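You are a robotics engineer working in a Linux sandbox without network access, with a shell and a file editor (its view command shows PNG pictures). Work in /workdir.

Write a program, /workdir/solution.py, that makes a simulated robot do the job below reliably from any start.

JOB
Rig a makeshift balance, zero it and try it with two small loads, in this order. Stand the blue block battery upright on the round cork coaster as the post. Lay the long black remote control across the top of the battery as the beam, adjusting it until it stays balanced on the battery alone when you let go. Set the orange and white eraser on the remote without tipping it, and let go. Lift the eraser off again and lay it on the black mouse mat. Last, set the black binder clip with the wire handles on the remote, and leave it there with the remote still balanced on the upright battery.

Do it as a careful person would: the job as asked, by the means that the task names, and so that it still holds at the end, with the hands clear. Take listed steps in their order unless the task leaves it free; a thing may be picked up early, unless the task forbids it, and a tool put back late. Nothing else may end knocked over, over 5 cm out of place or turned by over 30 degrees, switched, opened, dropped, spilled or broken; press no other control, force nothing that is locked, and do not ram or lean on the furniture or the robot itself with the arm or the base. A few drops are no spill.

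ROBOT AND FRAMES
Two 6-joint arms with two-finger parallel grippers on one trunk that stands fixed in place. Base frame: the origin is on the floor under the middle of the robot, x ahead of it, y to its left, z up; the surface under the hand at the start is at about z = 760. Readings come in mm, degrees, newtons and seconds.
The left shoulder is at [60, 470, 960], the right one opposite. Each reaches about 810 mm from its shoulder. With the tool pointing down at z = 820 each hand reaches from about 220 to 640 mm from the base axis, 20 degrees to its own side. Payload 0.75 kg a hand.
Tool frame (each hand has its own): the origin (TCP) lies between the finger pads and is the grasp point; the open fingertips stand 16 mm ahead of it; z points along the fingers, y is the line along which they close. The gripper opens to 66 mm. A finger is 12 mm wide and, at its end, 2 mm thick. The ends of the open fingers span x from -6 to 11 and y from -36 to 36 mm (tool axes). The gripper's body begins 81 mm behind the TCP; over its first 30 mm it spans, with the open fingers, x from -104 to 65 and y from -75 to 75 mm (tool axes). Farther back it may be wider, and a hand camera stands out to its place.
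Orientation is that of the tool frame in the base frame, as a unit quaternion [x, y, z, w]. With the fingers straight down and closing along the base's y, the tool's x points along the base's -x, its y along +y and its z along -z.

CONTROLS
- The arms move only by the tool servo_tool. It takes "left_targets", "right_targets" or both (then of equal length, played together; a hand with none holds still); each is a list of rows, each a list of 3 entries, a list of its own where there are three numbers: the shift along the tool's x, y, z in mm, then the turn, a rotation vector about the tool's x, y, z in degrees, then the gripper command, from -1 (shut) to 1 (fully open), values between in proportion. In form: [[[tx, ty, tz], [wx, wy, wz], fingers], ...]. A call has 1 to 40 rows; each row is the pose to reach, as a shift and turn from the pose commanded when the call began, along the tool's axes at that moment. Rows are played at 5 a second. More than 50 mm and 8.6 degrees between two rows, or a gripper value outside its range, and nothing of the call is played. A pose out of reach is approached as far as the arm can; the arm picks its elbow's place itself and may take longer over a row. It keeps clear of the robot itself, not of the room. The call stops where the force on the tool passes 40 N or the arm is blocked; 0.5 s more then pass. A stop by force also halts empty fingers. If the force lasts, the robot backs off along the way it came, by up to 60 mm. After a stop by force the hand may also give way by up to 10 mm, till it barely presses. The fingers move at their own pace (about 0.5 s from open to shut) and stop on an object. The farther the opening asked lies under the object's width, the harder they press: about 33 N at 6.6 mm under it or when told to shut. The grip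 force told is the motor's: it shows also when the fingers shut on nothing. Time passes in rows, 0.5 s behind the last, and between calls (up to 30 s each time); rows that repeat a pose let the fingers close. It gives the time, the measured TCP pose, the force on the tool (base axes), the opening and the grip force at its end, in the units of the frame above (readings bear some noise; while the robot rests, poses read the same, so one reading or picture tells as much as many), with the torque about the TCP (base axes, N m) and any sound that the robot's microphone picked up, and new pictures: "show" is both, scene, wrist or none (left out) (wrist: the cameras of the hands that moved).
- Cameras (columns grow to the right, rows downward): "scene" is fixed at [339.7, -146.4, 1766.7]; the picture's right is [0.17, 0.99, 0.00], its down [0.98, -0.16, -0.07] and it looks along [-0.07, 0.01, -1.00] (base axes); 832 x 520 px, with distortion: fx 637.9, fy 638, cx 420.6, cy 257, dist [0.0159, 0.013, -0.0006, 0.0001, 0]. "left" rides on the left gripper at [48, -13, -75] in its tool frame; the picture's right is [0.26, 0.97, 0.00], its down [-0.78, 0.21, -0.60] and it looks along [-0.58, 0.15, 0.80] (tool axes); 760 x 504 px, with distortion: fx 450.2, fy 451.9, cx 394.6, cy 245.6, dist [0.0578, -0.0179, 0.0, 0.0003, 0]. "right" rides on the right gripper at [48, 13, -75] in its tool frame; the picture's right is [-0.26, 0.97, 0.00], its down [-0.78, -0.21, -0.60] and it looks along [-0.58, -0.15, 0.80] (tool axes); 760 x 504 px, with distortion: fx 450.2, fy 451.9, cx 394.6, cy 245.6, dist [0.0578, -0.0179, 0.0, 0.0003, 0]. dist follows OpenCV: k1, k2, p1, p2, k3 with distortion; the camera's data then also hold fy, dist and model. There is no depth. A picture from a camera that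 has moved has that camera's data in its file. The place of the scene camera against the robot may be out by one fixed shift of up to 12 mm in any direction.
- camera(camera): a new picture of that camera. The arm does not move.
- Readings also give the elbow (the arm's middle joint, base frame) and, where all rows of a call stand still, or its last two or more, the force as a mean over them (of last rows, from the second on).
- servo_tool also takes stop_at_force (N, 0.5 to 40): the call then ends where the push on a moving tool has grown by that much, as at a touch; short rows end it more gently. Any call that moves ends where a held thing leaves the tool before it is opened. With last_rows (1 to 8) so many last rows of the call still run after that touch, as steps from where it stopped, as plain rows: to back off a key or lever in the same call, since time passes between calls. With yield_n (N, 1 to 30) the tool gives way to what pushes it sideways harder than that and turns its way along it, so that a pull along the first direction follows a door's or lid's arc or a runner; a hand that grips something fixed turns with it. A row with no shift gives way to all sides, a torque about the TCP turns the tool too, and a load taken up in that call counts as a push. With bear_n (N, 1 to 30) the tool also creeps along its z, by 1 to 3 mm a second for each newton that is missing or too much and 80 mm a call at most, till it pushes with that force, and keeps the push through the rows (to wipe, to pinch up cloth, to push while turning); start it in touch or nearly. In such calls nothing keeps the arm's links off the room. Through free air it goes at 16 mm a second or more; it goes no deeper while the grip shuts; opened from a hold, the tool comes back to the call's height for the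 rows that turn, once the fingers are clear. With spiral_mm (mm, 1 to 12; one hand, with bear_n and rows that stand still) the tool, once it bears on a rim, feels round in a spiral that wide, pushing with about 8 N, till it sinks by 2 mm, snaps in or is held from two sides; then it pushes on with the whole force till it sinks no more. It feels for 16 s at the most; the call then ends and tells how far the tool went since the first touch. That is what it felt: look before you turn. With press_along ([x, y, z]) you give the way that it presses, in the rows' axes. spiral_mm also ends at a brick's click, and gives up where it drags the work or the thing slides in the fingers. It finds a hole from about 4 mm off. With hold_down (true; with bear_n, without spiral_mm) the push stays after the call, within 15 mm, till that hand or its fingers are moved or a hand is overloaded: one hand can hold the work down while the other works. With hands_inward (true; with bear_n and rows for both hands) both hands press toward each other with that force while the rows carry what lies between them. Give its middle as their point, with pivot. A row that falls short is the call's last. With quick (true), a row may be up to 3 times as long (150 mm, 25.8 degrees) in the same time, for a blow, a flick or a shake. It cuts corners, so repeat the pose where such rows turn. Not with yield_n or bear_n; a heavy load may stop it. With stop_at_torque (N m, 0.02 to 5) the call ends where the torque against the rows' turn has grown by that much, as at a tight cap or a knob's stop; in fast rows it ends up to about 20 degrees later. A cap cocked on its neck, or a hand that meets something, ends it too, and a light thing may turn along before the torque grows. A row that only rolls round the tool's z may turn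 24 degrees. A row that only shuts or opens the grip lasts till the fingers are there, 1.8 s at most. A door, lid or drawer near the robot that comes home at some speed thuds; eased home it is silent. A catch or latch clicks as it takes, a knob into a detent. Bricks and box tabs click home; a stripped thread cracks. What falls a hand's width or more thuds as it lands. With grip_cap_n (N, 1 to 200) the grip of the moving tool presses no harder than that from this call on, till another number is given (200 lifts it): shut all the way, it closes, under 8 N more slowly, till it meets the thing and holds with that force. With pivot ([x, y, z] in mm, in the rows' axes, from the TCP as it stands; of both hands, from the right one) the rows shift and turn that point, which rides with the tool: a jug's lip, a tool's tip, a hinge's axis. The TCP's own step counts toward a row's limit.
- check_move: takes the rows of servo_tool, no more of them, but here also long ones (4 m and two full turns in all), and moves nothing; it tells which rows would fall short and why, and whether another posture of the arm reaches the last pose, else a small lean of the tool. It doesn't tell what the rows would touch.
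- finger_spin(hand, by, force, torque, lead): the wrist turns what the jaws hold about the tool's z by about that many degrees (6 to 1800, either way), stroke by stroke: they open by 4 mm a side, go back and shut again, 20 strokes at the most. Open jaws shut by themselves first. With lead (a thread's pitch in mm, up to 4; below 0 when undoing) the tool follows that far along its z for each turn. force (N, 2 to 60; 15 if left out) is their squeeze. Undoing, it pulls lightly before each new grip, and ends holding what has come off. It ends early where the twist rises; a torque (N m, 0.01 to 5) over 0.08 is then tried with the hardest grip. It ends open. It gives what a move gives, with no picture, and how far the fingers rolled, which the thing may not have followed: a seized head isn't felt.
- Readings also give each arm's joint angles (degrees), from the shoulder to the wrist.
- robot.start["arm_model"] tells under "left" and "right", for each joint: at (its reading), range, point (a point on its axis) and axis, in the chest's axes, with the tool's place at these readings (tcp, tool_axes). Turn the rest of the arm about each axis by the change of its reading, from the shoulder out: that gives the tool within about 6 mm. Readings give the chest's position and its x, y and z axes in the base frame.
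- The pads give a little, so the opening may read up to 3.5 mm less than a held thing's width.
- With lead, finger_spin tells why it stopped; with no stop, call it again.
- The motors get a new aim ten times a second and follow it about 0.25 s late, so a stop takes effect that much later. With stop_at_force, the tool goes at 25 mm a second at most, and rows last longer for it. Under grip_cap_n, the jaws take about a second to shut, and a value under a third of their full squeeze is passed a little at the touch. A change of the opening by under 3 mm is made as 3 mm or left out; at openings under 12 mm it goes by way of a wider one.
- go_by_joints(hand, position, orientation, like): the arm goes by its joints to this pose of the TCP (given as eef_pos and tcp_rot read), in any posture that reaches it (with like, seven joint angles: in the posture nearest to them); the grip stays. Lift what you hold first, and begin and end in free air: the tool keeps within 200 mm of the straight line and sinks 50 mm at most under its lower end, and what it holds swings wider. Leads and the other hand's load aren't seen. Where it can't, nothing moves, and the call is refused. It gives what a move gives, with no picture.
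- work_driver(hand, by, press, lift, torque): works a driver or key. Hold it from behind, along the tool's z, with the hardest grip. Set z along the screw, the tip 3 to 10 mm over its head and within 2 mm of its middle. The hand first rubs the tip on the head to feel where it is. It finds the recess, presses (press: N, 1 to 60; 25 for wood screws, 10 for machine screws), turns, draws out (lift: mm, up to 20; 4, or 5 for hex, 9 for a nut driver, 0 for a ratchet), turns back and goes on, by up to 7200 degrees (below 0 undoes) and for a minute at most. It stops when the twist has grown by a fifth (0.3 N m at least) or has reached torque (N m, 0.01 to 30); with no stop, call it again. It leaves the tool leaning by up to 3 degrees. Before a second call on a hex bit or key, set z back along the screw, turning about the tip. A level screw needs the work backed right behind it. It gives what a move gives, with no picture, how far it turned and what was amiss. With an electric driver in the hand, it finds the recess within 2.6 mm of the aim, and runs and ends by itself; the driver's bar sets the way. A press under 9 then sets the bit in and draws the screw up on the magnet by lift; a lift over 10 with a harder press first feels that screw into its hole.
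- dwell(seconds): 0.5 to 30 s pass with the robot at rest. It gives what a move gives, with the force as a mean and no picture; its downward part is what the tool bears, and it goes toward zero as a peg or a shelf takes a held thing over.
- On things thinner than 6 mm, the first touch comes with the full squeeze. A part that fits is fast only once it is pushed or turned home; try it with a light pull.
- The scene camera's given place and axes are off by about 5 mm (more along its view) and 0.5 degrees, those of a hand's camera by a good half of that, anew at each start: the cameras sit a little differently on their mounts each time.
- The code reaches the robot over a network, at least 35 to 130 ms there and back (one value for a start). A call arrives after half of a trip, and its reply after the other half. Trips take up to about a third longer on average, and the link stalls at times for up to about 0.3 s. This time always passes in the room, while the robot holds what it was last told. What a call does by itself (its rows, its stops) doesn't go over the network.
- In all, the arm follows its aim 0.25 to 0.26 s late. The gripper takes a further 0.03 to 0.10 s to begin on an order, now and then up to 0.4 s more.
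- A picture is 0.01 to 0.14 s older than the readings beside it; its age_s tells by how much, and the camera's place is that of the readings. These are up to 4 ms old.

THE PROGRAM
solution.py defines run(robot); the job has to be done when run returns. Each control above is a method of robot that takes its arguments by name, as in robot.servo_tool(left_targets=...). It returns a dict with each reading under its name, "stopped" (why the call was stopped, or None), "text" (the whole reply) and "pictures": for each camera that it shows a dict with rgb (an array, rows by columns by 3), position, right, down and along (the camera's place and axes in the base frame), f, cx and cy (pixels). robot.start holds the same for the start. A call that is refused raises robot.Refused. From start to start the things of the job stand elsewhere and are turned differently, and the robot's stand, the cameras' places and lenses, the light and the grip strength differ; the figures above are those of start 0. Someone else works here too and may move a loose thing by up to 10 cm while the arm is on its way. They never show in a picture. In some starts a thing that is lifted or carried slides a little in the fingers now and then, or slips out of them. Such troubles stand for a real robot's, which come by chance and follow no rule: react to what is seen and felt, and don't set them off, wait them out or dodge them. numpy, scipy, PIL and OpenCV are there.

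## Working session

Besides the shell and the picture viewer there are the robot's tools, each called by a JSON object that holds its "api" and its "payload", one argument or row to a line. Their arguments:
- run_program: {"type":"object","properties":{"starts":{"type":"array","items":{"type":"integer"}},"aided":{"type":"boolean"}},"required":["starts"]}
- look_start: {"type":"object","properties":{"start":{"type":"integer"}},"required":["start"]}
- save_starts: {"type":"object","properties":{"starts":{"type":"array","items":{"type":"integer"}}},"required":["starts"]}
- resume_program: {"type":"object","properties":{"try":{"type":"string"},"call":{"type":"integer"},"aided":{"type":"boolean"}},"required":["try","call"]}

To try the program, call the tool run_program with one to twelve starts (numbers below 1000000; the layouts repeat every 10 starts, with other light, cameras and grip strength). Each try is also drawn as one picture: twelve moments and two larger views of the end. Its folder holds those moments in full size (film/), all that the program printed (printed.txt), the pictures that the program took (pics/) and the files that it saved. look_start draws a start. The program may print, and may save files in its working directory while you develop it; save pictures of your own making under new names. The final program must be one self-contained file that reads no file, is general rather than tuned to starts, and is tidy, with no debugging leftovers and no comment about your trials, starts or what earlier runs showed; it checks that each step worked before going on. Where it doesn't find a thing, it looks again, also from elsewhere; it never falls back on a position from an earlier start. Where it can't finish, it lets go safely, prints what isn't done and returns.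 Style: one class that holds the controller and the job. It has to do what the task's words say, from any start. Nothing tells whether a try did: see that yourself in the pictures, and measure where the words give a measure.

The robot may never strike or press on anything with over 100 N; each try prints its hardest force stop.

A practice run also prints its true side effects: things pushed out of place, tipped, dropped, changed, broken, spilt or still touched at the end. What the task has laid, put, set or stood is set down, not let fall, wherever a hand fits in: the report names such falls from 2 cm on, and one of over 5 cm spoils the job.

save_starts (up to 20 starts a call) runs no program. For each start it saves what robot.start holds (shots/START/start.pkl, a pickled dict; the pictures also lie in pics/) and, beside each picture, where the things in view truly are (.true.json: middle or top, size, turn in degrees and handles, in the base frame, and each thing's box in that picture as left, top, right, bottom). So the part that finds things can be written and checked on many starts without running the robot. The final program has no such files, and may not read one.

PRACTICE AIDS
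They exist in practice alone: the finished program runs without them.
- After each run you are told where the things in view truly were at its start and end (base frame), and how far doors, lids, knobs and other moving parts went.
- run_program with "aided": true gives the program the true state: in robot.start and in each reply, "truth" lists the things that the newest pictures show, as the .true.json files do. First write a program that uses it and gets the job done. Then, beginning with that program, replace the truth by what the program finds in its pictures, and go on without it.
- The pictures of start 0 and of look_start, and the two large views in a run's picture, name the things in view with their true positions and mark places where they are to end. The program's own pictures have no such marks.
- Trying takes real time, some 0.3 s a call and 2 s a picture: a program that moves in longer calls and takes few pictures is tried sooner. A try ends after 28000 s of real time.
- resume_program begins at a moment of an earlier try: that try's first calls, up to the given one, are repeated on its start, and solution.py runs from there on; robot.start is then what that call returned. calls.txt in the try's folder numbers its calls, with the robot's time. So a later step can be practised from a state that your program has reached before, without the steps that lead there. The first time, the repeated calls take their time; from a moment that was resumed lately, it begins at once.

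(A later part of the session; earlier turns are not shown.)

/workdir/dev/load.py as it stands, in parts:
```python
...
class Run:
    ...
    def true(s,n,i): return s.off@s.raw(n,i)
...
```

```bash
cd /workdir; cat src/p3_move.py src/p4_job.py dev/harness.py
```

```text
    # ------------------------------------------------------------ motion

    def play(self, arm, aims, **options):
        """Plays joint aims as rows of the tool. Gives why it was stopped, if it was."""
        for first in range(0, len(aims), 40):
            part = aims[first:first + 40]
            poses = [self.chain(arm, aim)[0] for aim in part]
            changes = [numbers(inv(arm.command) @ pose).tolist() for pose in poses]
            rows = [[change[:3], change[3:], arm.opening / 33 - 1] for change in changes]
            reply = self.robot.servo_tool(**{arm.name + '_targets': rows}, **options)
            for each in self.arms:
                self.take_readings(each, reply)
            if reply['stopped']:
                arm.command, arm.aim = arm.tool, arm.q
                return reply['stopped']
            arm.command, arm.aim = poses[-1], part[-1]
        return None

    def stretch(self, arm, hand):
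        wrist = place(hand @ inv(arm.home @ TOOL_TO_HAND), arm.points[4])
        return norm(wrist - arm.shoulder)

    def lean_to_reach(self, arm, position, heading, least):
        leans = (lean for lean in range(least, 45) if self.stretch(arm, facing(position, heading, lean)) < EASY_STRETCH)
        return next(leans, 45)

    @staticmethod
    def outward(arm, position):
        away = position - arm.shoulder
        return np.arctan2(away[1], away[0]) / RAD

    def move(self, arm, goal, pace=20):
        """Goes straight to a pose of the hand.

        Friction holds each joint anywhere within a band round its aim. So the aim leads by
        the band's edge while the joint moves, and returns to the band's middle at the end.
        """
        if self.stretch(arm, goal) > FULL_STRETCH:
            raise RuntimeError(f'the {arm.name} arm cannot reach far enough')
        for _ in range(3):
            start = self.hand(arm)
            shift, turn = goal[:3, 3] - start[:3, 3], numbers(inv(start) @ goal)[3:]
            count = int(1.6 * max(norm(shift), 4 * norm(turn)) / pace) + 1
            path = [arm.q]
            for part in (1 - np.cos(np.linspace(0, np.pi, count + 1)[1:])) / 2:
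                path.append(self.joints_for(arm, frame(shift * part) @ start @ frame(turn=turn * part), path[-1]))
            path = np.array(path)
            moving = np.ptp(path, axis=0) > 0.03
            rising = np.diff(path, axis=0) > 0
            leads = np.where(moving, np.where(rising, arm.lead[1], arm.lead[-1]), arm.aim - arm.q)
            middle = (arm.lead[1] + arm.lead[-1]) / 2
            aims = [arm.q + middle + 0.8 * (leads[0] - middle), *(path[1:] + leads)]
            stopped = self.play(arm, aims + [aims[-1]] * 2 + [path[-1] + np.where(moving, middle, leads[-1])])
            if not stopped:
                short = (path[-1] - arm.q) * moving * BAND_LEARNING
                for side in (-1, 1):
                    arm.lead[side] = arm.lead[side] + short * np.where(rising[-1] == (side > 0), 1, BAND_SHARING)
                return
            if arm.load and not self.holds(arm):
                return
            pace /= 2
        raise RuntimeError(f'the {arm.name} arm was stopped: {stopped}')

    def travel(self, arm, goal, height=None):
        """Goes to a pose of the hand by way of a height at which it clears the things."""
        start = self.hand(arm)
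        pace = 10 if arm.load else 22
        height = CRUISE if height is None else height
        if norm((goal - start)[:2, 3]) > 25:
            if start[2, 3] < height - 8:
                self.move(arm, raised(start, height - start[2, 3]), pace)
            if goal[2, 3] < height - 8:
                self.move(arm, raised(goal, height - goal[2, 3]), pace)
        self.move(arm, goal, pace)

    def miss(self, arm, goal):
        """How far the hand is from a pose: ahead, sideways and upward."""
        return (self.hand(arm) - goal)[:3, 3] @ facing((0, 0, 0), heading_of(goal))[:3, :3]

    def settle(self, arm, goal, tolerance):
        for _ in range(15):
            turn = norm(numbers(inv(goal) @ self.hand(arm))[3:])
            if turn < 0.7 and (abs(self.miss(arm, goal)) < tolerance).all():
                return
            self.move(arm, goal, 6)

    def set_fingers(self, arm, opening, rows=3, **options):
        arm.opening = opening
        self.play(arm, [arm.aim] * rows, **options)

    def holds(self, arm):
        return abs(arm.gap - THINGS[arm.load.name].size[1] + 1) < 3.5

    def shoulder_way(self, arm):
        """How the fingertips shift for each degree that the shoulder lets the arm down."""
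        motion = self.chain(arm, arm.q)[1][:, 1]
        return motion[:3] + np.cross(motion[3:] * RAD, self.hand(arm)[:3, 3])

    def lower_to_touch(self, arm, goal):
        """Lets the shoulder down by a millimetre at a time until the load stands on something."""
        step = np.eye(6)[1] / -self.shoulder_way(arm)[2]
        aim = arm.aim.copy()
        aim[1] = arm.q[1] + arm.lead[1][1] - 0.25
        heights = [self.miss(arm, goal)[2]]
        while heights[-1] > -8 and len(heights) < 30:
            aim = aim + step
            self.play(arm, [aim])
            heights.append(self.miss(arm, goal)[2])
            stalled = len(heights) > 4 and heights[-5] - heights[-1] < 0.7
            if stalled and (heights[0] - heights[-1] > 1.5 or len(heights) > 9):
                break
        self.note('touch', np.array(heights), 'lead', arm.aim[1] - arm.q[1], arm.lead[1][1])
        aim = aim.copy()
        aim[1] = arm.q[1] + (arm.lead[1][1] + arm.lead[-1][1]) / 2
        self.play(arm, [aim] * 2)
        return heights[-1] > -8

    def note(self, *words):
        pass

    def check(self, *words):
        pass

    def rest(self, arm):
        self.travel(arm, REST[arm.name])

    # ------------------------------------------------------------ finding things

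    def look(self, arm=None):
        name = arm.name if arm else 'scene'
        return self.view_of(self.robot.camera(camera=name)['pictures'][name], arm)

    def vantage(self, arm, point, heading, lean, distance):
        """The hand's pose from which the point shows just beyond the fingertips."""
        back = frame(distance * unit(inv(arm.fingers)[:3, 3]))
        while lean < 45 and self.stretch(arm, facing(point, heading, lean) @ back) > EASY_STRETCH:
            lean += 2
        return facing(point, heading, lean) @ back

    def on_mat(self, position, margin=0):
        return (abs(place(inv(self.poses[MAT]), position)[:2]) < THINGS[MAT].size[:2] / 2 - margin).all()

    def grounded(self, name, pose):
        """The pose let down on to the desk, the mat or the coaster, whichever lies under it."""
        height = DESK
        if self.on_mat(pose[:3, 3]):
            height += THINGS[MAT].size[2]
        if name != COASTER and norm((pose - self.poses[COASTER])[:2, 3]) < THINGS[COASTER].size[0] / 2:
            height += THINGS[COASTER].size[2]
        return raised(pose, height - pose[2, 3])

    def measure(self, view, name, pose, reach=12, spread=LYING):
        """The thing's pose near this one, or None where the picture does not bear it out."""
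        pose, share, count = fit_outline(view, THINGS[name], pose, spread, (reach, reach * 0.6, 4, 3))
        self.note('measure', name, share, count)
        return pose if share > 0.45 and count > 25 else None

    def spot(self, view, name, near, radius):
        pose, score = search(view, THINGS[name], self.grounded(name, near)[:3, 3], radius)
        self.note('spot', name, view.arm and view.arm.name, score, pose[:3, 3], heading_of(pose))
        return self.grounded(name, pose) if score > 0.3 else None

    def guesses(self, arm, name):
        """Places at which to look for a thing: where it was, where the scene camera has it, and round about."""
        last = self.poses.get(name)
        if last is not None:
            yield last, 0
        self.rest(arm)
        middle = self.poses[MAT] if last is None else last
        seen = self.spot(self.look(), name, middle, 170)
        if seen is not None:
            yield seen, 20
        for k, way in enumerate(range(0, 360, 60)):
            yield facing(middle[:3, 3], self.outward(arm, middle[:3, 3]) + way) @ frame((75, 0, 0)), (-20, 20)[k % 2]

    def locate(self, arm, name):
        """Finds a thing with the camera of the hand that is to deal with it."""
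        span = THINGS[name].size[0]
        for pose, swing in self.guesses(arm, name):
            for _ in range(3):
                point = pose[:3, 3]
                heading = self.grip_heading(arm, pose) if name == REMOTE and not swing else self.outward(arm, point) + swing
                self.travel(arm, self.vantage(arm, point, heading, 5, 120 + 0.4 * span), None)
                view = self.look(arm)
                pose = self.spot(view, name, pose, 70)
                pose = None if pose is None else self.measure(view, name, pose)
                if pose is None:
                    break
                if norm(pose[:3, 3] - point) < 30:
                    self.poses[name] = pose
                    self.check(name, pose)
                    return pose
        raise RuntimeError(f'the {name} was not found')

    def grip_heading(self, arm, pose):
        outward = self.outward(arm, pose[:3, 3])
        return outward + wrap(heading_of(pose) - outward, 180)

    # ------------------------------------------------------------ taking and setting down

    def grip_pose(self, arm, name, pose, lean):
        return facing(place(pose, (0, 0, THINGS[name].grip)), self.grip_heading(arm, pose), lean)

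    def take(self, arm, name, lean):
        thing = THINGS[name]
        for _ in range(4):
            pose = self.locate(arm, name)
            arm.opening = thing.size[1] + 14
            self.travel(arm, raised(self.grip_pose(arm, name, pose, lean), thing.top - thing.grip + 20))
            pose = self.measure(self.look(arm), name, pose)
            if pose is not None and self.close_on(arm, name, pose, lean):
                return
        raise RuntimeError(f'the {name} could not be picked up')

    def close_on(self, arm, name, pose, lean):
        thing, goal = THINGS[name], self.grip_pose(arm, name, pose, lean)
        self.check(name, pose)
        self.settle(arm, raised(goal, thing.top - thing.grip + 8), (2.5, 1.5, 3))
        self.settle(arm, raised(goal, 5), (2, 1, 2))
        self.settle(arm, goal, (1.5, 0.6, 0.8))
        again = self.measure(self.look(arm), name, pose)
        self.note('at grip', again is not None and numbers(inv(pose) @ again))
        self.set_fingers(arm, 0, 7, grip_cap_n=thing.force)
        held = inv(self.hand(arm)) @ pose
        self.note('closed', numbers(held), arm.gap)
        arm.load = Record(name=name, pose=held)
        view = self.look(arm)
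        again = self.measure(view, name, pose)
        self.note('in hand', again is not None and numbers(inv(self.hand(arm)) @ again))
        x, _, z = held[:3, 3]
        pitch = np.arctan2(held[0, 2], held[2, 2]) / RAD
        arm.load.pose = frame((x, 0, z), (0, pitch, 0)) @ frame(turn=(0, 0, 180 * (held[1, 1] < 0)))
        self.move(arm, raised(self.hand(arm), 15), 5)
        self.check(name, self.hand(arm) @ arm.load.pose, self.look(arm))
        return self.holds(arm)

    def set_down(self, arm, position, heading, height, tolerance=(2, 0.7, 1)):
        name = arm.load.name
        target = facing(position, heading - heading_of(arm.load.pose))
        goal = target @ inv(arm.load.pose)
        self.travel(arm, raised(goal, 15), goal[2, 3] - position[2] + height)
        self.check(name, self.hand(arm) @ arm.load.pose, self.look(arm))
        if name == REMOTE:
            self.look(self.right)
        if not self.holds(arm):
            raise RuntimeError(f'the {name} slipped out')
        way = self.shoulder_way(arm)
        self.settle(arm, raised(goal, 8), (2, 1.5, 2))
        self.settle(arm, frame(way * 4 / way[2]) @ goal, tolerance)
        self.lower_to_touch(arm, goal)
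        self.note('down', self.miss(arm, goal))
        pose = self.hand(arm) @ arm.load.pose
        self.check(name, pose, self.look(arm))
        self.set_fingers(arm, THINGS[name].size[1] + 12, 6)
        arm.load = None
        self.check(name, pose, self.look(arm))
        self.poses[name] = raised(pose, position[2] - pose[2, 3])
        self.move(arm, raised(self.hand(arm), THINGS[name].top - THINGS[name].grip + 20), 6)
        self.check(name, pose, self.look(arm))

    # ------------------------------------------------------------ the job

    def survey(self):
        for arm in self.arms:
            self.move(arm, frame((REST[arm.name] - self.hand(arm))[:3, 3]) @ self.hand(arm))
            self.rest(arm)
        view = self.look()
        self.poses[MAT], score = search(view, THINGS[MAT], np.array([420, 0, DESK]), 300)
        self.poses[COASTER], score = search(view, THINGS[COASTER], self.poses[MAT][:3, 3] + (0, 0, 3), 180)
        for name in (BATTERY, ERASER, CLIP, REMOTE):
            pose = self.spot(view, name, frame((420, 0, DESK)) if name == REMOTE else self.poses[MAT], 300 if name == REMOTE else 130)
            if pose is not None:
                self.poses[name] = pose
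        for arm in self.arms:
            point = self.poses[COASTER][:3, 3].copy()
            for swing, lean, distance, aside in SURVEY:
                heading = self.outward(arm, point) + (swing if arm is self.right else -swing)
                toward = unit(self.poses[MAT][:3, 3] - point)
                self.travel(arm, self.vantage(arm, point + aside * toward, heading, lean, distance))
                self.add_survey_view(self.look(arm))
                self.note('survey', self.hand(arm)[:3, 3], self.survey_views[-1].matched, self.survey_views[-1].seen)
            self.note('fingers', self.fit_fingers(arm), numbers(inv(TOOL_TO_HAND) @ arm.mount @ arm.fingers))
            if arm is self.left:
                self.rest(arm)
        self.calibrate((3, 3))
        self.check('calibrated')

    def stand_battery(self):
        arm = self.right
        top = place(self.poses[COASTER], (0, 0, THINGS[COASTER].size[2]))
        heading = self.outward(self.left, top) + 90
        self.take(arm, BATTERY, self.lean_to_reach(arm, top + (0, 0, 40), heading, 15))
        self.set_down(arm, top, heading, top[2] + 25, (2, 2, 1))
        arm.opening = 66
        self.travel(arm, self.vantage(arm, top + (0, 0, 35), heading, 35, 175))
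        self.poses[BATTERY] = self.measure(self.look(arm), BATTERY, self.poses[BATTERY])
        self.check(BATTERY, self.poses[BATTERY])

    def lay_remote(self):
        arm = self.left
        top = place(self.poses[BATTERY], (0, 0, THINGS[BATTERY].top))
        heading = self.grip_heading(arm, self.poses[BATTERY] @ frame(turn=(0, 0, 90)))
        lean = self.lean_to_reach(arm, top + (0, 0, 15), heading, 15)
        self.travel(arm, facing(top + (0, 0, 20), heading, lean) @ frame((-10, 0, 0)))
        post = self.measure(self.look(arm), BATTERY, self.poses[BATTERY], 20, (4, 4, 0.7, 0.2, 0.2, 5))
        self.check(BATTERY, post)
        top = place(post, (0, 0, THINGS[BATTERY].top))
        self.take(arm, REMOTE, lean)
        self.set_down(arm, top, heading, top[2] + 15, (2, 0.5, 1))
        self.look(self.right)
        arm.opening = 66
        self.rest(arm)
        self.check(REMOTE, self.poses[REMOTE], self.look(self.right))

    def load_beam(self, name):
        arm = self.right
        top = place(self.poses[BATTERY], (0, 0, THINGS[BATTERY].top + THINGS[REMOTE].top))
        heading = self.grip_heading(arm, self.poses[BATTERY])
        lean = self.lean_to_reach(arm, top + (0, 0, 15), heading, 15)
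        self.take(arm, name, lean)
        home = self.poses[name]
        self.set_down(arm, top, heading, top[2] + 15, (1, 1.5, 1))
        arm.opening = 66
        self.travel(arm, self.vantage(arm, top, heading, 15, 130))
        self.check(name, self.poses[name], self.look(arm))
        self.check(REMOTE, self.poses[REMOTE])
        return home, lean

    def try_eraser(self):
        arm = self.right
        home, lean = self.load_beam(ERASER)
        arm.opening = THINGS[ERASER].size[1] + 14
        self.travel(arm, raised(self.grip_pose(arm, ERASER, self.poses[ERASER], lean), 28))
        pose = self.measure(self.look(arm), ERASER, self.poses[ERASER])
        self.close_on(arm, ERASER, self.poses[ERASER] if pose is None else pose, lean)
        self.check(REMOTE, self.poses[REMOTE])
        self.set_down(arm, home[:3, 3], self.grip_heading(arm, home), self.poses[ERASER][2, 3] + 15, (3, 3, 1))

    def run(self):
        self.survey()
        self.stand_battery()
        self.lay_remote()
        self.try_eraser()
        self.load_beam(CLIP)
        self.rest(self.right)
        self.check(REMOTE, self.poses[REMOTE], self.look())


def run(robot):
    BalanceJob(robot).run()


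# ======== dev harness ========
import pickle, traceback, time
np.set_printoptions(suppress=True,linewidth=250,precision=2,floatmode='fixed',sign=' ',legacy='1.25')
TN={'mouse mat':'mouse mat','coaster':'coaster','battery':'block battery','remote control':'remote control','eraser':'eraser','binder clip':'binder clip'}
class Spy:
    def __init__(s,r):
        s.r=r; s.start=r.start; s.Refused=r.Refused; s.log=[dict(r.start,call='start')]; s.truth={}; s.f=open('trace.txt','w'); s.clock=0; s.job=None; s.upd(r.start)
    def upd(s,o):
        for t in o.get('truth') or []:
            if t['name'] in TN.values():
                old=s.truth.get(t['name']); s.truth[t['name']]=dict(t,n=len(s.log)-1)
    def __getattr__(s,k):
        def f(**kw):
            o=getattr(s.r,k)(**kw); d={a:b for a,b in o.items() if a!='text'}; d['call']=k; d['kw']=kw
            if o.get('pictures') and s.job:
                d['state']=dict(poses=dict(s.job.poses),arms={a.name:dict(vars(a)) for a in s.job.arms})
            s.log.append(d); s.upd(o); s.clock=o.get('clock',s.clock)
            if o.get('stopped'): print('  STOP',len(s.log)-1,k,o['stopped'],file=s.f)
            for l in o['text'].splitlines():
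                if 'sound' in l or 'hear' in l: print('  SOUND',len(s.log)-1,l,file=s.f)
            return o
        return f
class Dev(BalanceJob):
    off=np.eye(4)
    def note(s,*w):
        print('%3d %5.0f'%(len(s.robot.log)-1,s.robot.clock),*[('%.2f'%x if isinstance(x,(float,np.floating)) else x) for x in w],file=s.robot.f,flush=True)
    def tp(s,n):
        t=s.robot.truth.get(TN[n])
        if t is None: return None
        p=facing([*t['centre'][:2],t['centre'][2]-t['size'][2]/2],t['yaw']+(0 if n=='eraser' else 90))
        return p@frame((-15,0,0)) if n==CLIP else p
    def check(s,name,pose=None,*a):
        if not s.robot.truth: return s.note('check',name,None if pose is None else np.r_[pose[:3,3],heading_of(pose)])
        if name=='calibrated':
            c=s.tp(COASTER); y=wrap(heading_of(s.poses[MAT])-heading_of(s.tp(MAT)),180); y=wrap(heading_of(s.poses[MAT])+1.2,180)
            s.off=frame(s.poses[COASTER][:3,3],(0,0,y))@frame(-c[:3,3]); s.note('frame off',(s.poses[COASTER]-c)[:3,3],y)
            for a in s.arms: s.note(a.name,a.errors)
            return
        t=s.robot.truth.get(TN[name])
        if t is None or pose is None: return s.note('check',name,'none')
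        d=inv(pose)@s.off@s.tp(name)
        s.note('   TRUE',name,'true-est',d[:3,3].round(1),'yaw %.0f'%wrap(heading_of(d),180),'tilt %s/%.1f'%(t['tilt'],tilt_of(pose)),t['centre'],'age',len(s.robot.log)-1-t['n'])
def run(robot):
    spy=Spy(robot); job=Dev(spy); spy.job=job; t0=time.time()
    try: job.run()
    except Exception: traceback.print_exc(); traceback.print_exc(file=spy.f)
    finally:
        print('calls',len(spy.log),'pictures',sum(1 for d in spy.log if d.get('pictures')),'real %.0f s'%(time.time()-t0)); spy.f.close()
        for d in spy.log:
            for p in (d.get('pictures') or {}).values(): p['rgb']=None
        pickle.dump(spy.log,open('log.pkl','wb'))
```

```bash
cd /workdir; cat dev/load.py dev/t_find.py dev/t_scene.py; ls runs; ls runs/013_start3 | head -20; cat runs/013_start3/trace.txt | cut -c1-220
```

```text
import sys,pickle,json,time,glob,os,re
exec(''.join(open(f).read() for f in sorted(glob.glob('/workdir/src/p[0-9]*.py'))))
sys.path.insert(0,'/workdir/dev'); from mont import mont
np.set_printoptions(suppress=True,linewidth=190,precision=2,floatmode='fixed',sign=' ')
TN={'mouse mat':'mouse mat','coaster':'coaster','battery':'block battery','remote control':'remote control','eraser':'eraser','binder clip':'binder clip'}
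class Run:
    def __init__(s,run):
        s.name=run; s.dir='/workdir/runs/'+run; s.L=pickle.load(open(s.dir+'/log.pkl','rb'))
        files=[f for f in sorted(glob.glob(s.dir+'/pics/*.png'),key=lambda f:int(os.path.basename(f).split('_')[0])) if not os.path.basename(f).startswith('000')]
        s.idx=[i for i,d in enumerate(s.L) if i and d.get('pictures')]
        files=files[len(files)-len(s.idx):]
        s.file=dict(zip(s.idx,files)); s.job=BalanceJob(Record(start=s.L[0]))
        t=open(s.dir+'/trace.txt').read(); s.trace=t
        m=re.search(r'(\d+) +\d+ frame off \[(.*?)\] (\S+)',t); s.cal=int(m.group(1)) if m else 0
        s.after=[i for i in s.idx if i>s.cal]; s.off=np.eye(4)
        if s.after and m:
            st=s.L[s.after[0]]['state']; c=s.raw(COASTER,s.cal)
            if c is not None: s.off=frame(st['poses']['coaster'][:3,3],(0,0,float(m.group(3))))@frame(-c[:3,3])
    def cam(s,i): return list(s.L[i]['pictures'])[0]
    def rec(s,n,i):
        for d in s.L[i::-1]:
            for t in d.get('truth') or []:
                if t['name']==TN[n.name]: return t
    def fresh(s,n,i): return any(t['name']==TN[n.name] for t in s.L[i].get('truth') or [])
    def raw(s,n,i):
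        t=s.rec(n,i)
        if t is None: return None
        p=facing([*t['centre'][:2],t['centre'][2]-t['size'][2]/2],t['yaw']+(0 if n is ERASER else 90))
        return p@frame((-15,0,0)) if n is CLIP else p
    def true(s,n,i): return s.off@s.raw(n,i)
    def view(s,i):
        d=s.L[i]; name=s.cam(i); pic=dict(d['pictures'][name]); pic['rgb']=cv2.imread(s.file[i])[...,::-1].copy()
        st=d['state']; s.poses=dict(st['poses']); arm=None
        for a in s.job.arms:
            vars(a).update(st['arms'][a.name])
            if a.name==name: arm=a
        v=s.job.view_of(pic,arm); v.hand=s.job.hand(arm) if arm else None; v.i=i; v.gap=arm and arm.gap; v.load=arm and arm.load
        return v
    def where(s,pat):
        return sorted({int(l.split()[0]) for l in s.trace.splitlines() if re.search(pat,l) and l.split()[0].isdigit()})
def draw(view,items,gam=.7,r=10):
    im=np.ascontiguousarray((255*(view.rgb/255)**gam).astype(np.uint8)[...,::-1])
    for th,pose in items:
        eye=inv(pose)@view.pose; P=np.vstack([silhouette(e,eye[:3,3])[0] for e in th.edges]+([th.labels] if th.labels else [])); Q=place(inv(eye),P)
        for u in project(view,Q[Q[:,2]>20]): cv2.circle(im,tuple(np.clip(u*16,-1e6,1e6).astype(int)),r,(0,255,0),-1,cv2.LINE_AA,4)
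    return im
def crop(im,view,p,w=130,h=None,k=2):
    u=project(view,place(inv(view.pose),p)); h=h or w
    return cv2.resize(cv2.getRectSubPix(im,(2*w,2*h),tuple(map(float,u))),None,fx=k,fy=k,interpolation=cv2.INTER_CUBIC)
OLD=('012_start0','013_start1','013_start2','013_start3','013_start4','013_start6')
exec(open('/workdir/dev/load.py').read())
TH={'b':BATTERY,'r':REMOTE,'e':ERASER,'c':CLIP,'k':COASTER}
for key in sys.argv[1]:
  th=TH[key]; print('==',th.name); T=[];F=[];tt=[]
  for run in (sys.argv[2:] or OLD+('013_start5',)):
    R=Run(run); out=[]
    for i in R.after[::1]:
        if R.cam(i)=='scene' or not R.fresh(th,i): continue
        t=R.true(th,i)
        if t[2,3]>771 : continue
        v=R.view(i); u=project(v,place(inv(v.pose),place(t,[(0,0,5)])))
        if v.load or not in_sight(v,u)[0] or not (60<u[0,1]<450 and 60<u[0,0]<700): continue
        d=v.pose[:3,3]-t[:3,3]
        if norm(d)<130 or norm(d)>330 or d[2]<.6*norm(d): continue
        t[2,3]=760 if th is REMOTE else 769 if t[2,3]>767 else 763
        t0=time.time(); H=search(v,th,t[:3,3]+[20,-15,0],110)[:8]; r=[(*fit(v,th,p,(6,6,.3,.1,.1,15)),sc,k) for k,(sc,p) in enumerate(H)]; tt.append(time.time()-t0)
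        good=lambda p: norm((p-t)[:2,3])<5 and abs(wrap(heading_of(p)-heading_of(t),max(th.period,1)))<6
        g=[x for x in r if good(x[1])]; b=[x for x in r if norm((x[1]-t)[:2,3])>8 or abs(wrap(heading_of(x[1])-heading_of(t),max(th.period,1)))>12]
        gs=max([x[0] for x in g],default=0); bs=max([x[0] for x in b],default=0); T.append(gs); F.append(bs)
        if gs<.65 or bs>.45 or (g and min(x[3] for x in g)>2): print(run,i,'true %.2f (rank %s; direct %.2f) false %.2f dist %.0f'%(gs,min([x[3] for x in g],default=-1),fit(v,th,t,(6,6,.3,.1,.1,15))[0],bs,norm(d)))
  print(len(T),'true',np.percentile(T,[0,10,50,100]),'false',np.percentile(F,[50,90,100]),'time %.2f'%np.mean(tt))
import sys,pickle,json,time; sys.path.insert(0,'/workdir/src')
from p1_helpers import *
np.set_printoptions(suppress=True,linewidth=190,precision=1,floatmode='fixed',sign=' ')
def mkview(p):
    rgb=p['rgb'].astype(np.float32)
    return Record(rgb=rgb,pose=from_axes(p['position'],[p['right'],p['down'],p['along']]),focal=np.array([p['f'],p['fy']]),centre=np.array([p['cx'],p['cy']]),distortion=p['dist'],free=np.ones(rgb.shape[:2],np.float32))
TN={'mouse mat':'mouse mat','coaster':'coaster','battery':'block battery','remote control':'remote control','eraser':'eraser','binder clip':'binder clip'}
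def truths(s):
    import glob; T={}
    for f in glob.glob(f'shots/{s%10}/pics/*.true.json')+glob.glob(f'shots/{s%10+10}/pics/*.true.json'):
        for t in json.load(open(f))['things']: T[t['name']]=t
    return T
if __name__=='__main__':
  for s in range(20):
    v=mkview(pickle.load(open(f'shots/{s}/start.pkl','rb'))['pictures']['scene']); T=truths(s); o='%2d'%s; t0=time.time()
    for n in THINGS:
        if n in('mouse mat','remote control'): p,sc=search(v,THINGS[n],np.array([420,0,760.]),300)
        else: p,sc=search(v,THINGS[n],mat[:3,3]+[0,0,3],180)
        if n=='mouse mat': mat=p
        t=T[TN[n]]; o+=' |%s %.2f %4.0f %4.0f %3.0f'%(n[:3],sc,*(p[:2,3]-t['centre'][:2]),wrap(heading_of(p)-t['yaw']-(0 if n=='eraser' else 90),THINGS[n].period))
    print(o,'%.1fs'%(time.time()-t0))
002_start0
003_start5
004_start0
004_start7
005_start0
006_start0
006_start13
006_start7
007_start0
008_start0
009_start0
010_start0
011_start0
012_start0
013_start1
013_start2
013_start3
013_start4
013_start5
013_start6
calls.txt
film
film.png
log.pkl
pics
printed.txt
solution.py
trace.txt
  5    15 spot battery None 0.88 [ 411.16 -165.38  763.00] -0.00
  5    15 spot eraser None 0.95 [330.49 -35.48 763.00] 87.02
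  5    15 spot binder clip None 0.40 [ 329.24 -159.26  763.00] 87.49
  5    15 spot remote control None 0.94 [ 280.48  137.46  769.00] 102.05
  7    25 survey [334.84  -1.35 920.55] {'mouse mat': 105, 'coaster': 52} {'mouse mat': 133, 'coaster': 58}
  9    29 survey [ 398.83   21.63  891.53] {'mouse mat': 116, 'coaster': 53} {'mouse mat': 149, 'coaster': 58}
 11    33 survey [ 342.84   69.52  874.95] {'mouse mat': 101, 'coaster': 52} {'mouse mat': 138, 'coaster': 58}
 14    38 survey [317.40 -38.42 890.23] {'mouse mat': 58, 'coaster': 55} {'mouse mat': 83, 'coaster': 58}
 17    43 survey [359.05 -23.15 866.25] {'mouse mat': 61, 'coaster': 53} {'mouse mat': 89, 'coaster': 58}
 21    50 survey [386.62 -10.57 866.02] {'mouse mat': 96, 'coaster': 53} {'mouse mat': 128, 'coaster': 58}
 24    55 survey [ 290.64   50.76  891.79] {'mouse mat': 120, 'coaster': 53} {'mouse mat': 156, 'coaster': 58}
 24    55 fingers 0.75 [ 1.01 -0.14  0.69 -0.12  0.04 -0.31]
 27    64 survey [ 332.86 -146.30  938.43] {'mouse mat': 89, 'coaster': 43} {'mouse mat': 99, 'coaster': 58}
 29    68 survey [ 384.19 -203.52  894.25] {'mouse mat': 75, 'coaster': 38} {'mouse mat': 90, 'coaster': 58}
 31    72 survey [ 322.16 -188.18  882.80] {'mouse mat': 84, 'coaster': 50} {'mouse mat': 98, 'coaster': 58}
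 33    76 survey [ 308.89 -121.40  888.51] {'mouse mat': 87, 'coaster': 49} {'mouse mat': 97, 'coaster': 58}
 35    79 survey [ 364.87 -108.10  877.76] {'mouse mat': 69, 'coaster': 46} {'mouse mat': 75, 'coaster': 58}
 38    84 survey [ 380.11 -163.37  875.08] {'mouse mat': 72, 'coaster': 45} {'mouse mat': 85, 'coaster': 58}
 41    90 survey [ 276.01 -226.26  890.46] {'mouse mat': 138, 'coaster': 49} {'mouse mat': 150, 'coaster': 58}
 41    90 fingers 0.83 [ 1.50  0.78 -0.64 -0.33 -0.09  0.23]
 41    90 frame off [ 1.91  1.95 -0.00] 0.24
 41    90 left [-1.37 -0.18  0.65  3.09  0.00 -0.67  0.06  0.29 -1.15  0.00 -0.22  0.05  0.78 -1.26 -1.32 -0.35 -0.05 -0.04]
 41    90 right [-0.91 -0.17 -0.44  2.76 -0.13 -3.32 -0.05 -0.30 -1.88  0.40  0.35 -0.04 -2.28 -2.19 -0.93 -0.13  0.18  0.12]
 44    95 spot battery right 0.79 [ 410.16 -179.38  763.00] -0.00
 44    95 measure battery 0.99 128
 44    95    TRUE battery true-est [ 0.70  0.90 -0.30] yaw -0 tilt 0/0.1 [410.0, -180.0, 787.0] age 0
 48   104 measure battery 0.98 107
 48   104    TRUE battery true-est [ 0.90  0.70  0.00] yaw -0 tilt 0/0.1 [410.0, -180.0, 787.0] age 0
 52   111 measure battery 0.87 128
 52   111 at grip [-0.47  0.49  0.20  0.10  0.05 -0.03]
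 53   114 closed [ -8.32   0.50 -25.40   0.17  15.18  -0.13] 25.80
 54   114 measure battery 0.91 77
 54   114 in hand [ -7.50   0.22 -25.29   0.16  15.24  -0.17]
 56   117    TRUE battery true-est [ 2.60  0.50  0.60] yaw -0 tilt 0/0.6 [410.0, -181.0, 798.0] age 0
 60   128    TRUE battery true-est [ 1.40  1.20  0.20] yaw 0 tilt 0/0.2 [431.0, -59.0, 808.0] age 0
 72   141 touch [ 4.13  4.13  4.03  3.54  3.24  1.82  0.90  0.70  0.29  0.18  0.21] lead 0.40 0.04
 73   142 down [-0.14  0.42  0.20]
 74   142    TRUE battery true-est [ 1.50  1.30 -0.20] yaw 0 tilt 0/0.6 [430.0, -58.0, 793.0] age 0
 76   144    TRUE battery true-est [ 1.50  1.30 -0.20] yaw 0 tilt 0/0.6 [430.0, -58.0, 793.0] age 0
 78   148    TRUE battery true-est [ 1.50  1.30 -0.20] yaw 0 tilt 0/0.6 [430.0, -58.0, 793.0] age 0
 81   155 measure battery 0.92 128
 81   155    TRUE battery true-est [-1.10  1.60  0.20] yaw 2 tilt 0/0.6 [430.0, -58.0, 793.0] age 0
 84   165 measure battery 0.94 109
 84   165    TRUE battery true-est [-0.60  1.20  1.10] yaw 0 tilt 0/0.4 [430.0, -58.0, 793.0] age 0
 87   173 spot remote control left 0.93 [ 284.59  125.15  760.00] 104.81
 87   173 measure remote control 0.36 144
 89   178 spot remote control None 0.93 [ 284.59  139.52  760.00] 104.81
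 91   183 spot remote control left 0.96 [ 284.59  125.15  760.00] 102.05
 91   183 measure remote control 0.56 144
 91   183    TRUE remote control true-est [ 1.60  1.10  1.50] yaw -0 tilt 0/0.1 [283.0, 124.0, 769.0] age 0
 94   191 measure remote control 0.77 84
 94   191    TRUE remote control true-est [ 1.50 -0.80  2.60] yaw -0 tilt 0/0.1 [283.0, 124.0, 769.0] age 0
 98   198 measure remote control 0.76 99
 98   198 at grip [-3.46 -0.22  0.69 -0.02  0.23 -0.11]
 99   201 closed [  -4.08   -0.50   -5.79  -40.99   -0.46 -175.22] 45.60
100   201 measure remote control 0.77 88
100   201 in hand [   1.23    0.33   -7.36  -40.44   -0.33 -175.11]
102   203    TRUE remote control true-est [ 0.10 -0.90  2.30] yaw 0 tilt 0/0.8 [283.0, 125.0, 778.0] age 0
106   217    TRUE remote control true-est [ 0.10 -0.20  2.60] yaw -0 tilt 0/0.6 [430.0, -57.0, 841.0] age 0
124   235 touch [ 4.63  2.10  1.70  1.33  1.33 -0.16  0.12  0.13 -0.07 -1.46 -1.36 -1.46 -1.49 -1.47] lead 0.83 0.32
125   236 down [-0.90 -0.40 -1.35]
126   236    TRUE remote control true-est [ 0.80 -0.20  2.40] yaw 0 tilt 0/0.6 [430.0, -57.0, 826.0] age 0
128   238    TRUE remote control true-est [ 0.80 -0.20  2.40] yaw 0 tilt 0/0.6 [430.0, -57.0, 826.0] age 0
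130   242    TRUE remote control true-est [ 0.80 -0.20  2.40] yaw 0 tilt 0/0.6 [430.0, -57.0, 826.0] age 0
134   252    TRUE remote control true-est [ 0.80 -0.20  1.00] yaw 0 tilt 0/0.6 [430.0, -57.0, 826.0] age 0
136   256 spot eraser right 0.95 [332.96 -47.83 763.00] 87.02
136   256 measure eraser 0.96 116
136   256    TRUE eraser true-est [ 0.10  0.60 -0.20] yaw 0 tilt 0/0.0 [330.0, -50.0, 769.0] age 0
139   263 measure eraser 0.57 90
139   263    TRUE eraser true-est [ 1.10  1.40 -0.50] yaw -0 tilt 0/0.1 [330.0, -50.0, 769.0] age 0
147   276 measure eraser 0.75 116
147   276 at grip [ 0.84  0.03 -0.45 -0.02 -0.08  0.27]
148   279 closed [-1.04 -0.29 -4.24 -0.14 14.71 -0.44] 21.40
149   279 measure eraser 0.84 75
149   279 in hand [-0.27 -0.38 -4.65 -0.24 14.63 -0.83]
151   282    TRUE eraser true-est [ 0.90  1.10 -0.40] yaw -1 tilt 0/0.1 [330.0, -51.0, 782.0] age 0
155   295    TRUE eraser true-est [ 1.10  1.50 -0.30] yaw -1 tilt 0/0.2 [432.0, -57.0, 856.0] age 0
168   310 touch [ 3.85  3.85  3.75  2.14  1.94  1.41  0.64  0.35  0.35  0.36  0.35] lead 0.40 0.31
169   311 down [ 1.61  1.28  0.17]
170   311    TRUE eraser true-est [ 0.90  0.90 -0.50] yaw -0 tilt 0/0.3 [433.0, -55.0, 840.0] age 0
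172   313    TRUE eraser true-est [ 0.90  0.90 -0.50] yaw -0 tilt 0/0.3 [433.0, -55.0, 840.0] age 0
174   316    TRUE eraser true-est [ 0.90  0.90 -0.50] yaw -0 tilt 0/0.3 [433.0, -55.0, 840.0] age 0
177   322    TRUE eraser true-est [ 0.90  0.90 -0.30] yaw -0 tilt 0/0.3 [433.0, -55.0, 840.0] age 0
177   322    TRUE remote control true-est [ 0.80 -0.20  1.00] yaw 0 tilt 0/0.6 [430.0, -57.0, 826.0] age 0
180   327 measure eraser 0.65 91
180   327    TRUE eraser true-est [ 0.30  0.90 -0.30] yaw -0 tilt 0/0.2 [433.0, -55.0, 840.0] age 0
184   333 measure eraser 0.59 116
184   333 at grip [ 0.53  0.12 -0.41  0.00 -0.04  0.45]
185   336 closed [-0.51 -0.54 -5.54  0.02 15.14 -0.00] 21.40
186   336 measure eraser 0.66 76
186   336 in hand [ 0.06 -0.49 -5.77 -0.14 15.10 -1.05]
188   339    TRUE eraser true-est [ 0.70  2.00 -0.10] yaw -0 tilt 0/0.4 [433.0, -53.0, 852.0] age 0
188   339    TRUE remote control true-est [ 0.80 -0.20  1.00] yaw 0 tilt 0/0.6 [430.0, -57.0, 826.0] age 0
192   352    TRUE eraser true-est [ 0.50  1.80  0.10] yaw -1 tilt 0/0.1 [328.0, -49.0, 786.0] age 0
208   369 touch [ 4.23  4.24  4.24  4.24  4.14  4.05  3.35  2.75  2.54 -0.39 -0.39 -0.49 -0.49 -0.59] lead 0.67 0.04
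209   370 down [-0.10  0.04 -0.59]
210   370    TRUE eraser true-est [ 1.20  1.60  0.40] yaw 0 tilt 0/0.5 [329.0, -49.0, 769.0] age 0
212   373    TRUE eraser true-est [ 0.20  1.60  0.40] yaw 0 tilt 0/0.5 [329.0, -50.0, 769.0] age 0
214   376    TRUE eraser true-est [ 0.20  1.60  0.40] yaw 0 tilt 0/0.5 [329.0, -50.0, 769.0] age 0
218   385 spot binder clip right 0.53 [ 333.51 -173.49  763.00] 91.47
218   385 measure binder clip 0.79 177
218   385    TRUE binder clip true-est [-0.80  0.00 -0.70] yaw 1 tilt 0/0.1 [330.0, -160.0, 771.0] age 0
222   394 measure binder clip 0.02 177
226   403 spot binder clip right 0.39 [ 389.32 -162.70  763.00] 95.45
226   403 measure binder clip 0.71 177
230   410 spot binder clip right 0.50 [ 387.60 -162.91  763.00] 91.47
230   410 measure binder clip 0.81 177
230   410    TRUE binder clip true-est [-0.30 -0.50 -0.60] yaw 2 tilt 0/0.1 [384.0, -150.0, 771.0] age 0
234   419 measure binder clip 0.56 177
234   419    TRUE binder clip true-est [ 0.20  0.70 -0.90] yaw 0 tilt 0/0.3 [384.0, -150.0, 771.0] age 0
242   433 measure binder clip 0.34 177
242   433 at grip False
243   436 closed [-0.76  0.45 -5.54 -0.29 14.67 -0.03] 31.30
244   436 measure binder clip 0.44 143
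244   436 in hand False
246   438    TRUE binder clip true-est [-0.40  0.60 -0.80] yaw 0 tilt 1/0.6 [383.0, -152.0, 784.0] age 0
250   453    TRUE binder clip true-est [-0.20  0.60 -0.10] yaw 1 tilt 0/0.2 [445.0, -51.0, 859.0] age 0
263   467 touch [ 3.85  2.56  2.13  2.03  1.93  1.71  0.34  0.34  0.24  0.14  0.14] lead 0.67 0.25
264   468 down [ 0.28 -0.32  0.13]
265   468    TRUE binder clip true-est [-0.80  0.70 -0.90] yaw 1 tilt 0/0.4 [444.0, -50.0, 842.0] age 0
267   470    TRUE binder clip true-est [ 2.80  0.80 -2.90] yaw 1 tilt 6/0.4 [447.0, -48.0, 840.0] age 0
269   473    TRUE binder clip true-est [ 2.80  0.80 -2.90] yaw 1 tilt 6/0.4 [447.0, -48.0, 840.0] age 0
272   478    TRUE binder clip true-est [ 2.80  0.80 -2.80] yaw 1 tilt 6/0.4 [447.0, -48.0, 840.0] age 0
272   478    TRUE remote control true-est [ 1.60 -0.70  1.00] yaw 0 tilt 0/0.6 [430.0, -56.0, 826.0] age 0
274   482    TRUE remote control true-est [ 1.60 -0.70  1.00] yaw 0 tilt 0/0.6 [430.0, -56.0, 826.0] age 0
```

View /workdir/start0/pics/000_scene.png

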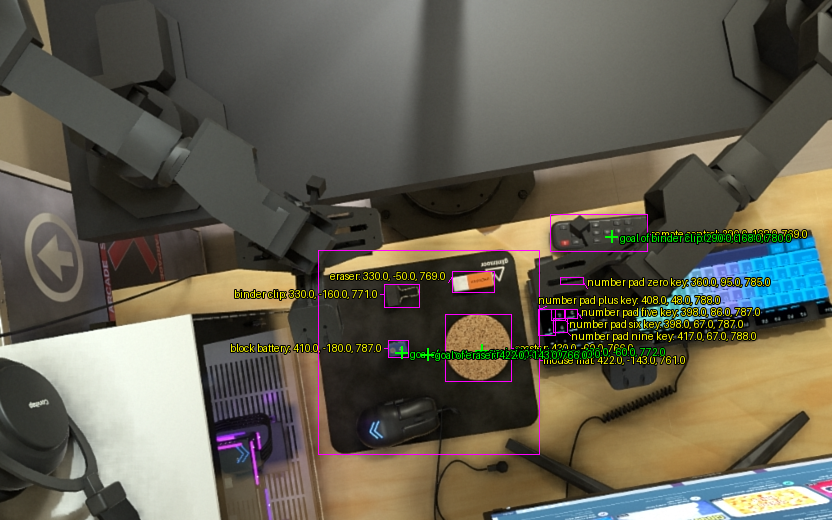

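View /workdir/runs/013_start3/film.png

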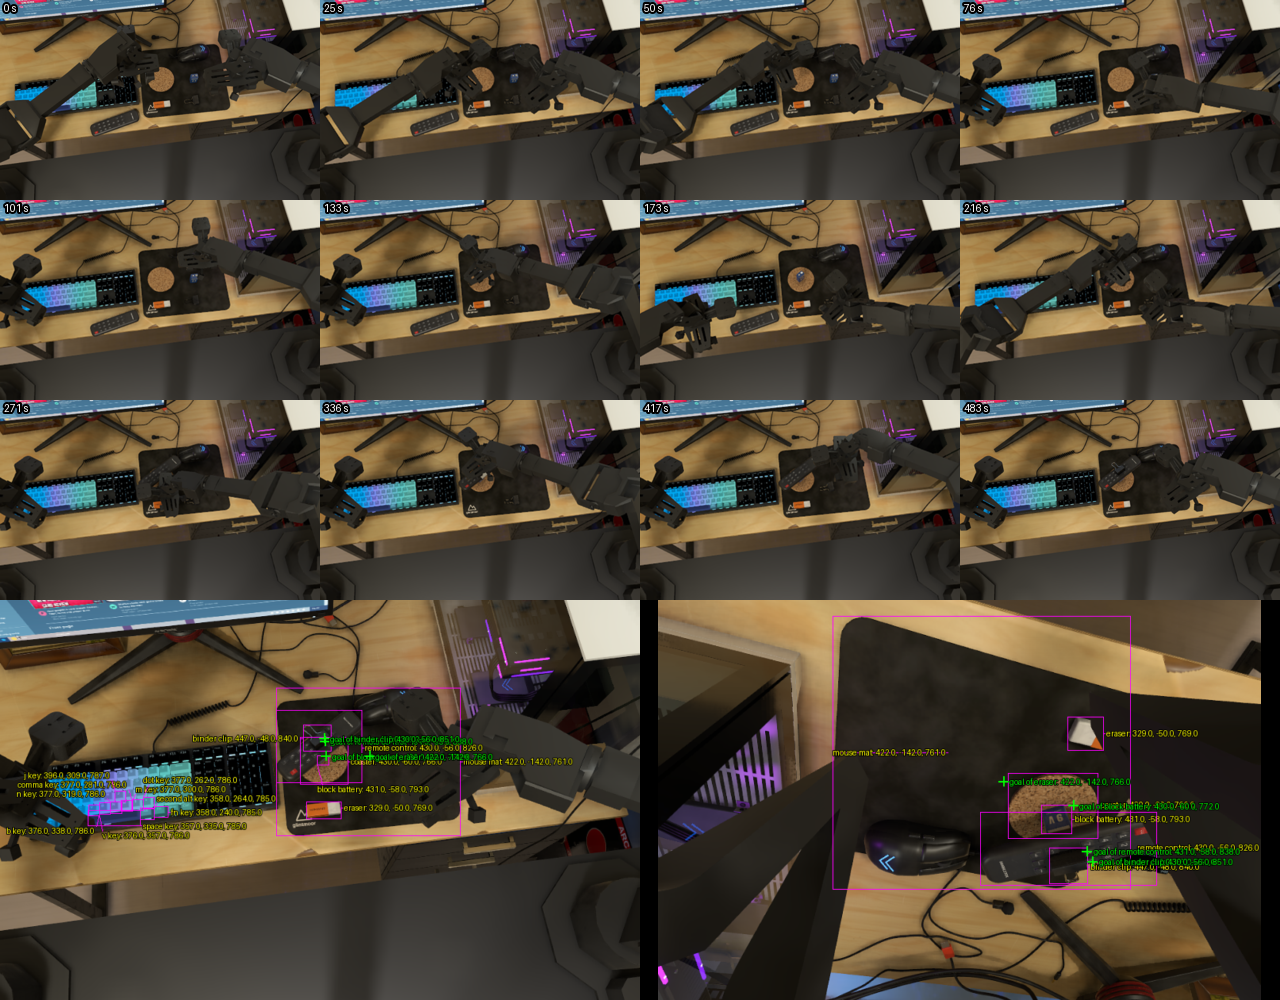

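```bash
cd /workdir; cat runs/013_start3/printed.txt | cut -c1-400; tail -5 runs/013_start3/calls.txt | cut -c1-200; python3 - <<'E'
import json,glob
T={}
for f in glob.glob('shots/0/pics/*.true.json')+glob.glob('shots/5/pics/*.true.json'):
    for t in json.load(open(f))['things']: T[(f.split('/')[1],t['name'])]=t
for k,t in sorted(T.items()): print(k,{a:b for a,b in t.items() if a not in('name','box')})
E
```

```text
calls 275 pictures 73 real 739 s
270 475.2 s servo_tool
271 478.5 s servo_tool
272 478.6 s camera
273 482.5 s servo_tool
274 482.6 s camera
('0', 'binder clip') {'centre': [330.0, -160.0, 771.0], 'size': [32.0, 53.0, 17.0], 'yaw': 0.0, 'tilt': 0, 'foot_top_z': [763.0, 780.0]}
('0', 'block battery') {'centre': [410.0, -180.0, 787.0], 'size': [26.0, 18.0, 48.0], 'yaw': -90.0, 'tilt': 0, 'foot_top_z': [763.0, 811.0]}
('0', 'coaster') {'centre': [430.0, -60.0, 766.0], 'size': [100.0, 100.0, 6.0], 'yaw': -90.0, 'tilt': 0, 'foot_top_z': [763.0, 769.0]}
('0', 'eraser') {'centre': [330.0, -50.0, 769.0], 'size': [62.0, 22.0, 12.0], 'yaw': -90.0, 'tilt': 0, 'foot_top_z': [763.0, 775.0]}
('0', 'mouse mat') {'centre': [422.0, -143.0, 761.0], 'size': [320.0, 274.0, 3.0], 'yaw': -91.0, 'tilt': 0, 'foot_top_z': [760.0, 763.0]}
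('0', 'number pad dot key') {'centre': [360.0, 66.0, 785.0], 'handles': [[360.0, 66.0, 790.0]], 'moves': 'slides', 'axis': [0.0, 0.0, -1.0], 'now': -0.0, 'shut_open': [0.0, 4.0]}
('0', 'number pad enter key') {'centre': [370.0, 47.0, 786.0], 'handles': [[370.0, 47.0, 791.0]], 'moves': 'slides', 'axis': [0.0, 0.0, -1.0], 'now': -0.0, 'shut_open': [0.0, 4.0]}
('0', 'number pad five key') {'centre': [398.0, 86.0, 787.0], 'handles': [[398.0, 86.0, 793.0]], 'moves': 'slides', 'axis': [0.0, 0.0, -1.0], 'now': -0.0, 'shut_open': [0.0, 4.0]}
('0', 'number pad nine key') {'centre': [417.0, 67.0, 788.0], 'handles': [[417.0, 67.0, 794.0]], 'moves': 'slides', 'axis': [0.0, 0.0, -1.0], 'now': -0.0, 'shut_open': [0.0, 4.0]}
('0', 'number pad one key') {'centre': [379.0, 104.0, 786.0], 'handles': [[379.0, 104.0, 792.0]], 'moves': 'slides', 'axis': [0.0, 0.0, -1.0], 'now': -0.0, 'shut_open': [0.0, 4.0]}
('0', 'number pad plus key') {'centre': [408.0, 48.0, 788.0], 'handles': [[408.0, 48.0, 793.0]], 'moves': 'slides', 'axis': [0.0, 0.0, -1.0], 'now': -0.0, 'shut_open': [0.0, 4.0]}
('0', 'number pad six key') {'centre': [398.0, 67.0, 787.0], 'handles': [[398.0, 67.0, 793.0]], 'moves': 'slides', 'axis': [0.0, 0.0, -1.0], 'now': -0.0, 'shut_open': [0.0, 4.0]}
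('0', 'number pad three key') {'centre': [379.0, 66.0, 786.0], 'handles': [[379.0, 66.0, 792.0]], 'moves': 'slides', 'axis': [0.0, 0.0, -1.0], 'now': -0.0, 'shut_open': [0.0, 4.0]}
('0', 'number pad two key') {'centre': [379.0, 85.0, 786.0], 'handles': [[379.0, 85.0, 792.0]], 'moves': 'slides', 'axis': [0.0, 0.0, -1.0], 'now': -0.0, 'shut_open': [0.0, 4.0]}
('0', 'number pad zero key') {'centre': [360.0, 95.0, 785.0], 'handles': [[360.0, 95.0, 790.0]], 'moves': 'slides', 'axis': [0.0, 0.0, -1.0], 'now': -0.0, 'shut_open': [0.0, 4.0]}
('0', 'remote control') {'centre': [290.0, 168.0, 769.0], 'size': [46.0, 175.0, 17.0], 'yaw': 175.0, 'tilt': 0, 'foot_top_z': [760.0, 777.0]}
('5', 'binder clip') {'centre': [380.0, -110.0, 771.0], 'size': [32.0, 53.0, 17.0], 'yaw': 0.0, 'tilt': 0, 'foot_top_z': [763.0, 780.0]}
('5', 'block battery') {'centre': [460.0, -130.0, 787.0], 'size': [26.0, 18.0, 48.0], 'yaw': -90.0, 'tilt': 0, 'foot_top_z': [763.0, 811.0]}
('5', 'coaster') {'centre': [480.0, -10.0, 766.0], 'size': [100.0, 100.0, 6.0], 'yaw': -90.0, 'tilt': 0, 'foot_top_z': [763.0, 769.0]}
('5', 'eraser') {'centre': [380.0, 0.0, 769.0], 'size': [62.0, 22.0, 12.0], 'yaw': -90.0, 'tilt': 0, 'foot_top_z': [763.0, 775.0]}
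('5', 'mouse mat') {'centre': [471.0, -93.0, 761.0], 'size': [320.0, 274.0, 3.0], 'yaw': -91.0, 'tilt': 0, 'foot_top_z': [760.0, 763.0]}
('5', 'number pad dot key') {'centre': [410.0, 116.0, 785.0], 'handles': [[410.0, 116.0, 790.0]], 'moves': 'slides', 'axis': [0.0, 0.0, -1.0], 'now': -0.0, 'shut_open': [0.0, 4.0]}
('5', 'number pad enter key') {'centre': [420.0, 97.0, 786.0], 'handles': [[420.0, 97.0, 791.0]], 'moves': 'slides', 'axis': [0.0, 0.0, -1.0], 'now': -0.0, 'shut_open': [0.0, 4.0]}
('5', 'number pad five key') {'centre': [448.0, 135.0, 787.0], 'handles': [[448.0, 135.0, 793.0]], 'moves': 'slides', 'axis': [0.0, 0.0, -1.0], 'now': -0.0, 'shut_open': [0.0, 4.0]}
('5', 'number pad four key') {'centre': [448.0, 155.0, 787.0], 'handles': [[448.0, 155.0, 793.0]], 'moves': 'slides', 'axis': [0.0, 0.0, -1.0], 'now': -0.0, 'shut_open': [0.0, 4.0]}
('5', 'number pad one key') {'centre': [429.0, 154.0, 786.0], 'handles': [[429.0, 154.0, 792.0]], 'moves': 'slides', 'axis': [0.0, 0.0, -1.0], 'now': -0.0, 'shut_open': [0.0, 4.0]}
('5', 'number pad six key') {'centre': [448.0, 116.0, 787.0], 'handles': [[448.0, 116.0, 793.0]], 'moves': 'slides', 'axis': [0.0, 0.0, -1.0], 'now': -0.0, 'shut_open': [0.0, 4.0]}
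('5', 'number pad three key') {'centre': [429.0, 116.0, 786.0], 'handles': [[429.0, 116.0, 792.0]], 'moves': 'slides', 'axis': [0.0, 0.0, -1.0], 'now': -0.0, 'shut_open': [0.0, 4.0]}
('5', 'number pad two key') {'centre': [429.0, 135.0, 786.0], 'handles': [[429.0, 135.0, 792.0]], 'moves': 'slides', 'axis': [0.0, 0.0, -1.0], 'now': -0.0, 'shut_open': [0.0, 4.0]}
('5', 'number pad zero key') {'centre': [410.0, 145.0, 785.0], 'handles': [[410.0, 145.0, 790.0]], 'moves': 'slides', 'axis': [0.0, 0.0, -1.0], 'now': -0.0, 'shut_open': [0.0, 4.0]}
('5', 'remote control') {'centre': [336.0, 164.0, 769.0], 'size': [46.0, 175.0, 17.0], 'yaw': -179.0, 'tilt': 0, 'foot_top_z': [760.0, 777.0]}
('5', 'right key') {'centre': [409.0, 178.0, 785.0], 'handles': [[409.0, 178.0, 790.0]], 'moves': 'slides', 'axis': [0.0, 0.0, -1.0], 'now': -0.0, 'shut_open': [0.0, 4.0]}
```

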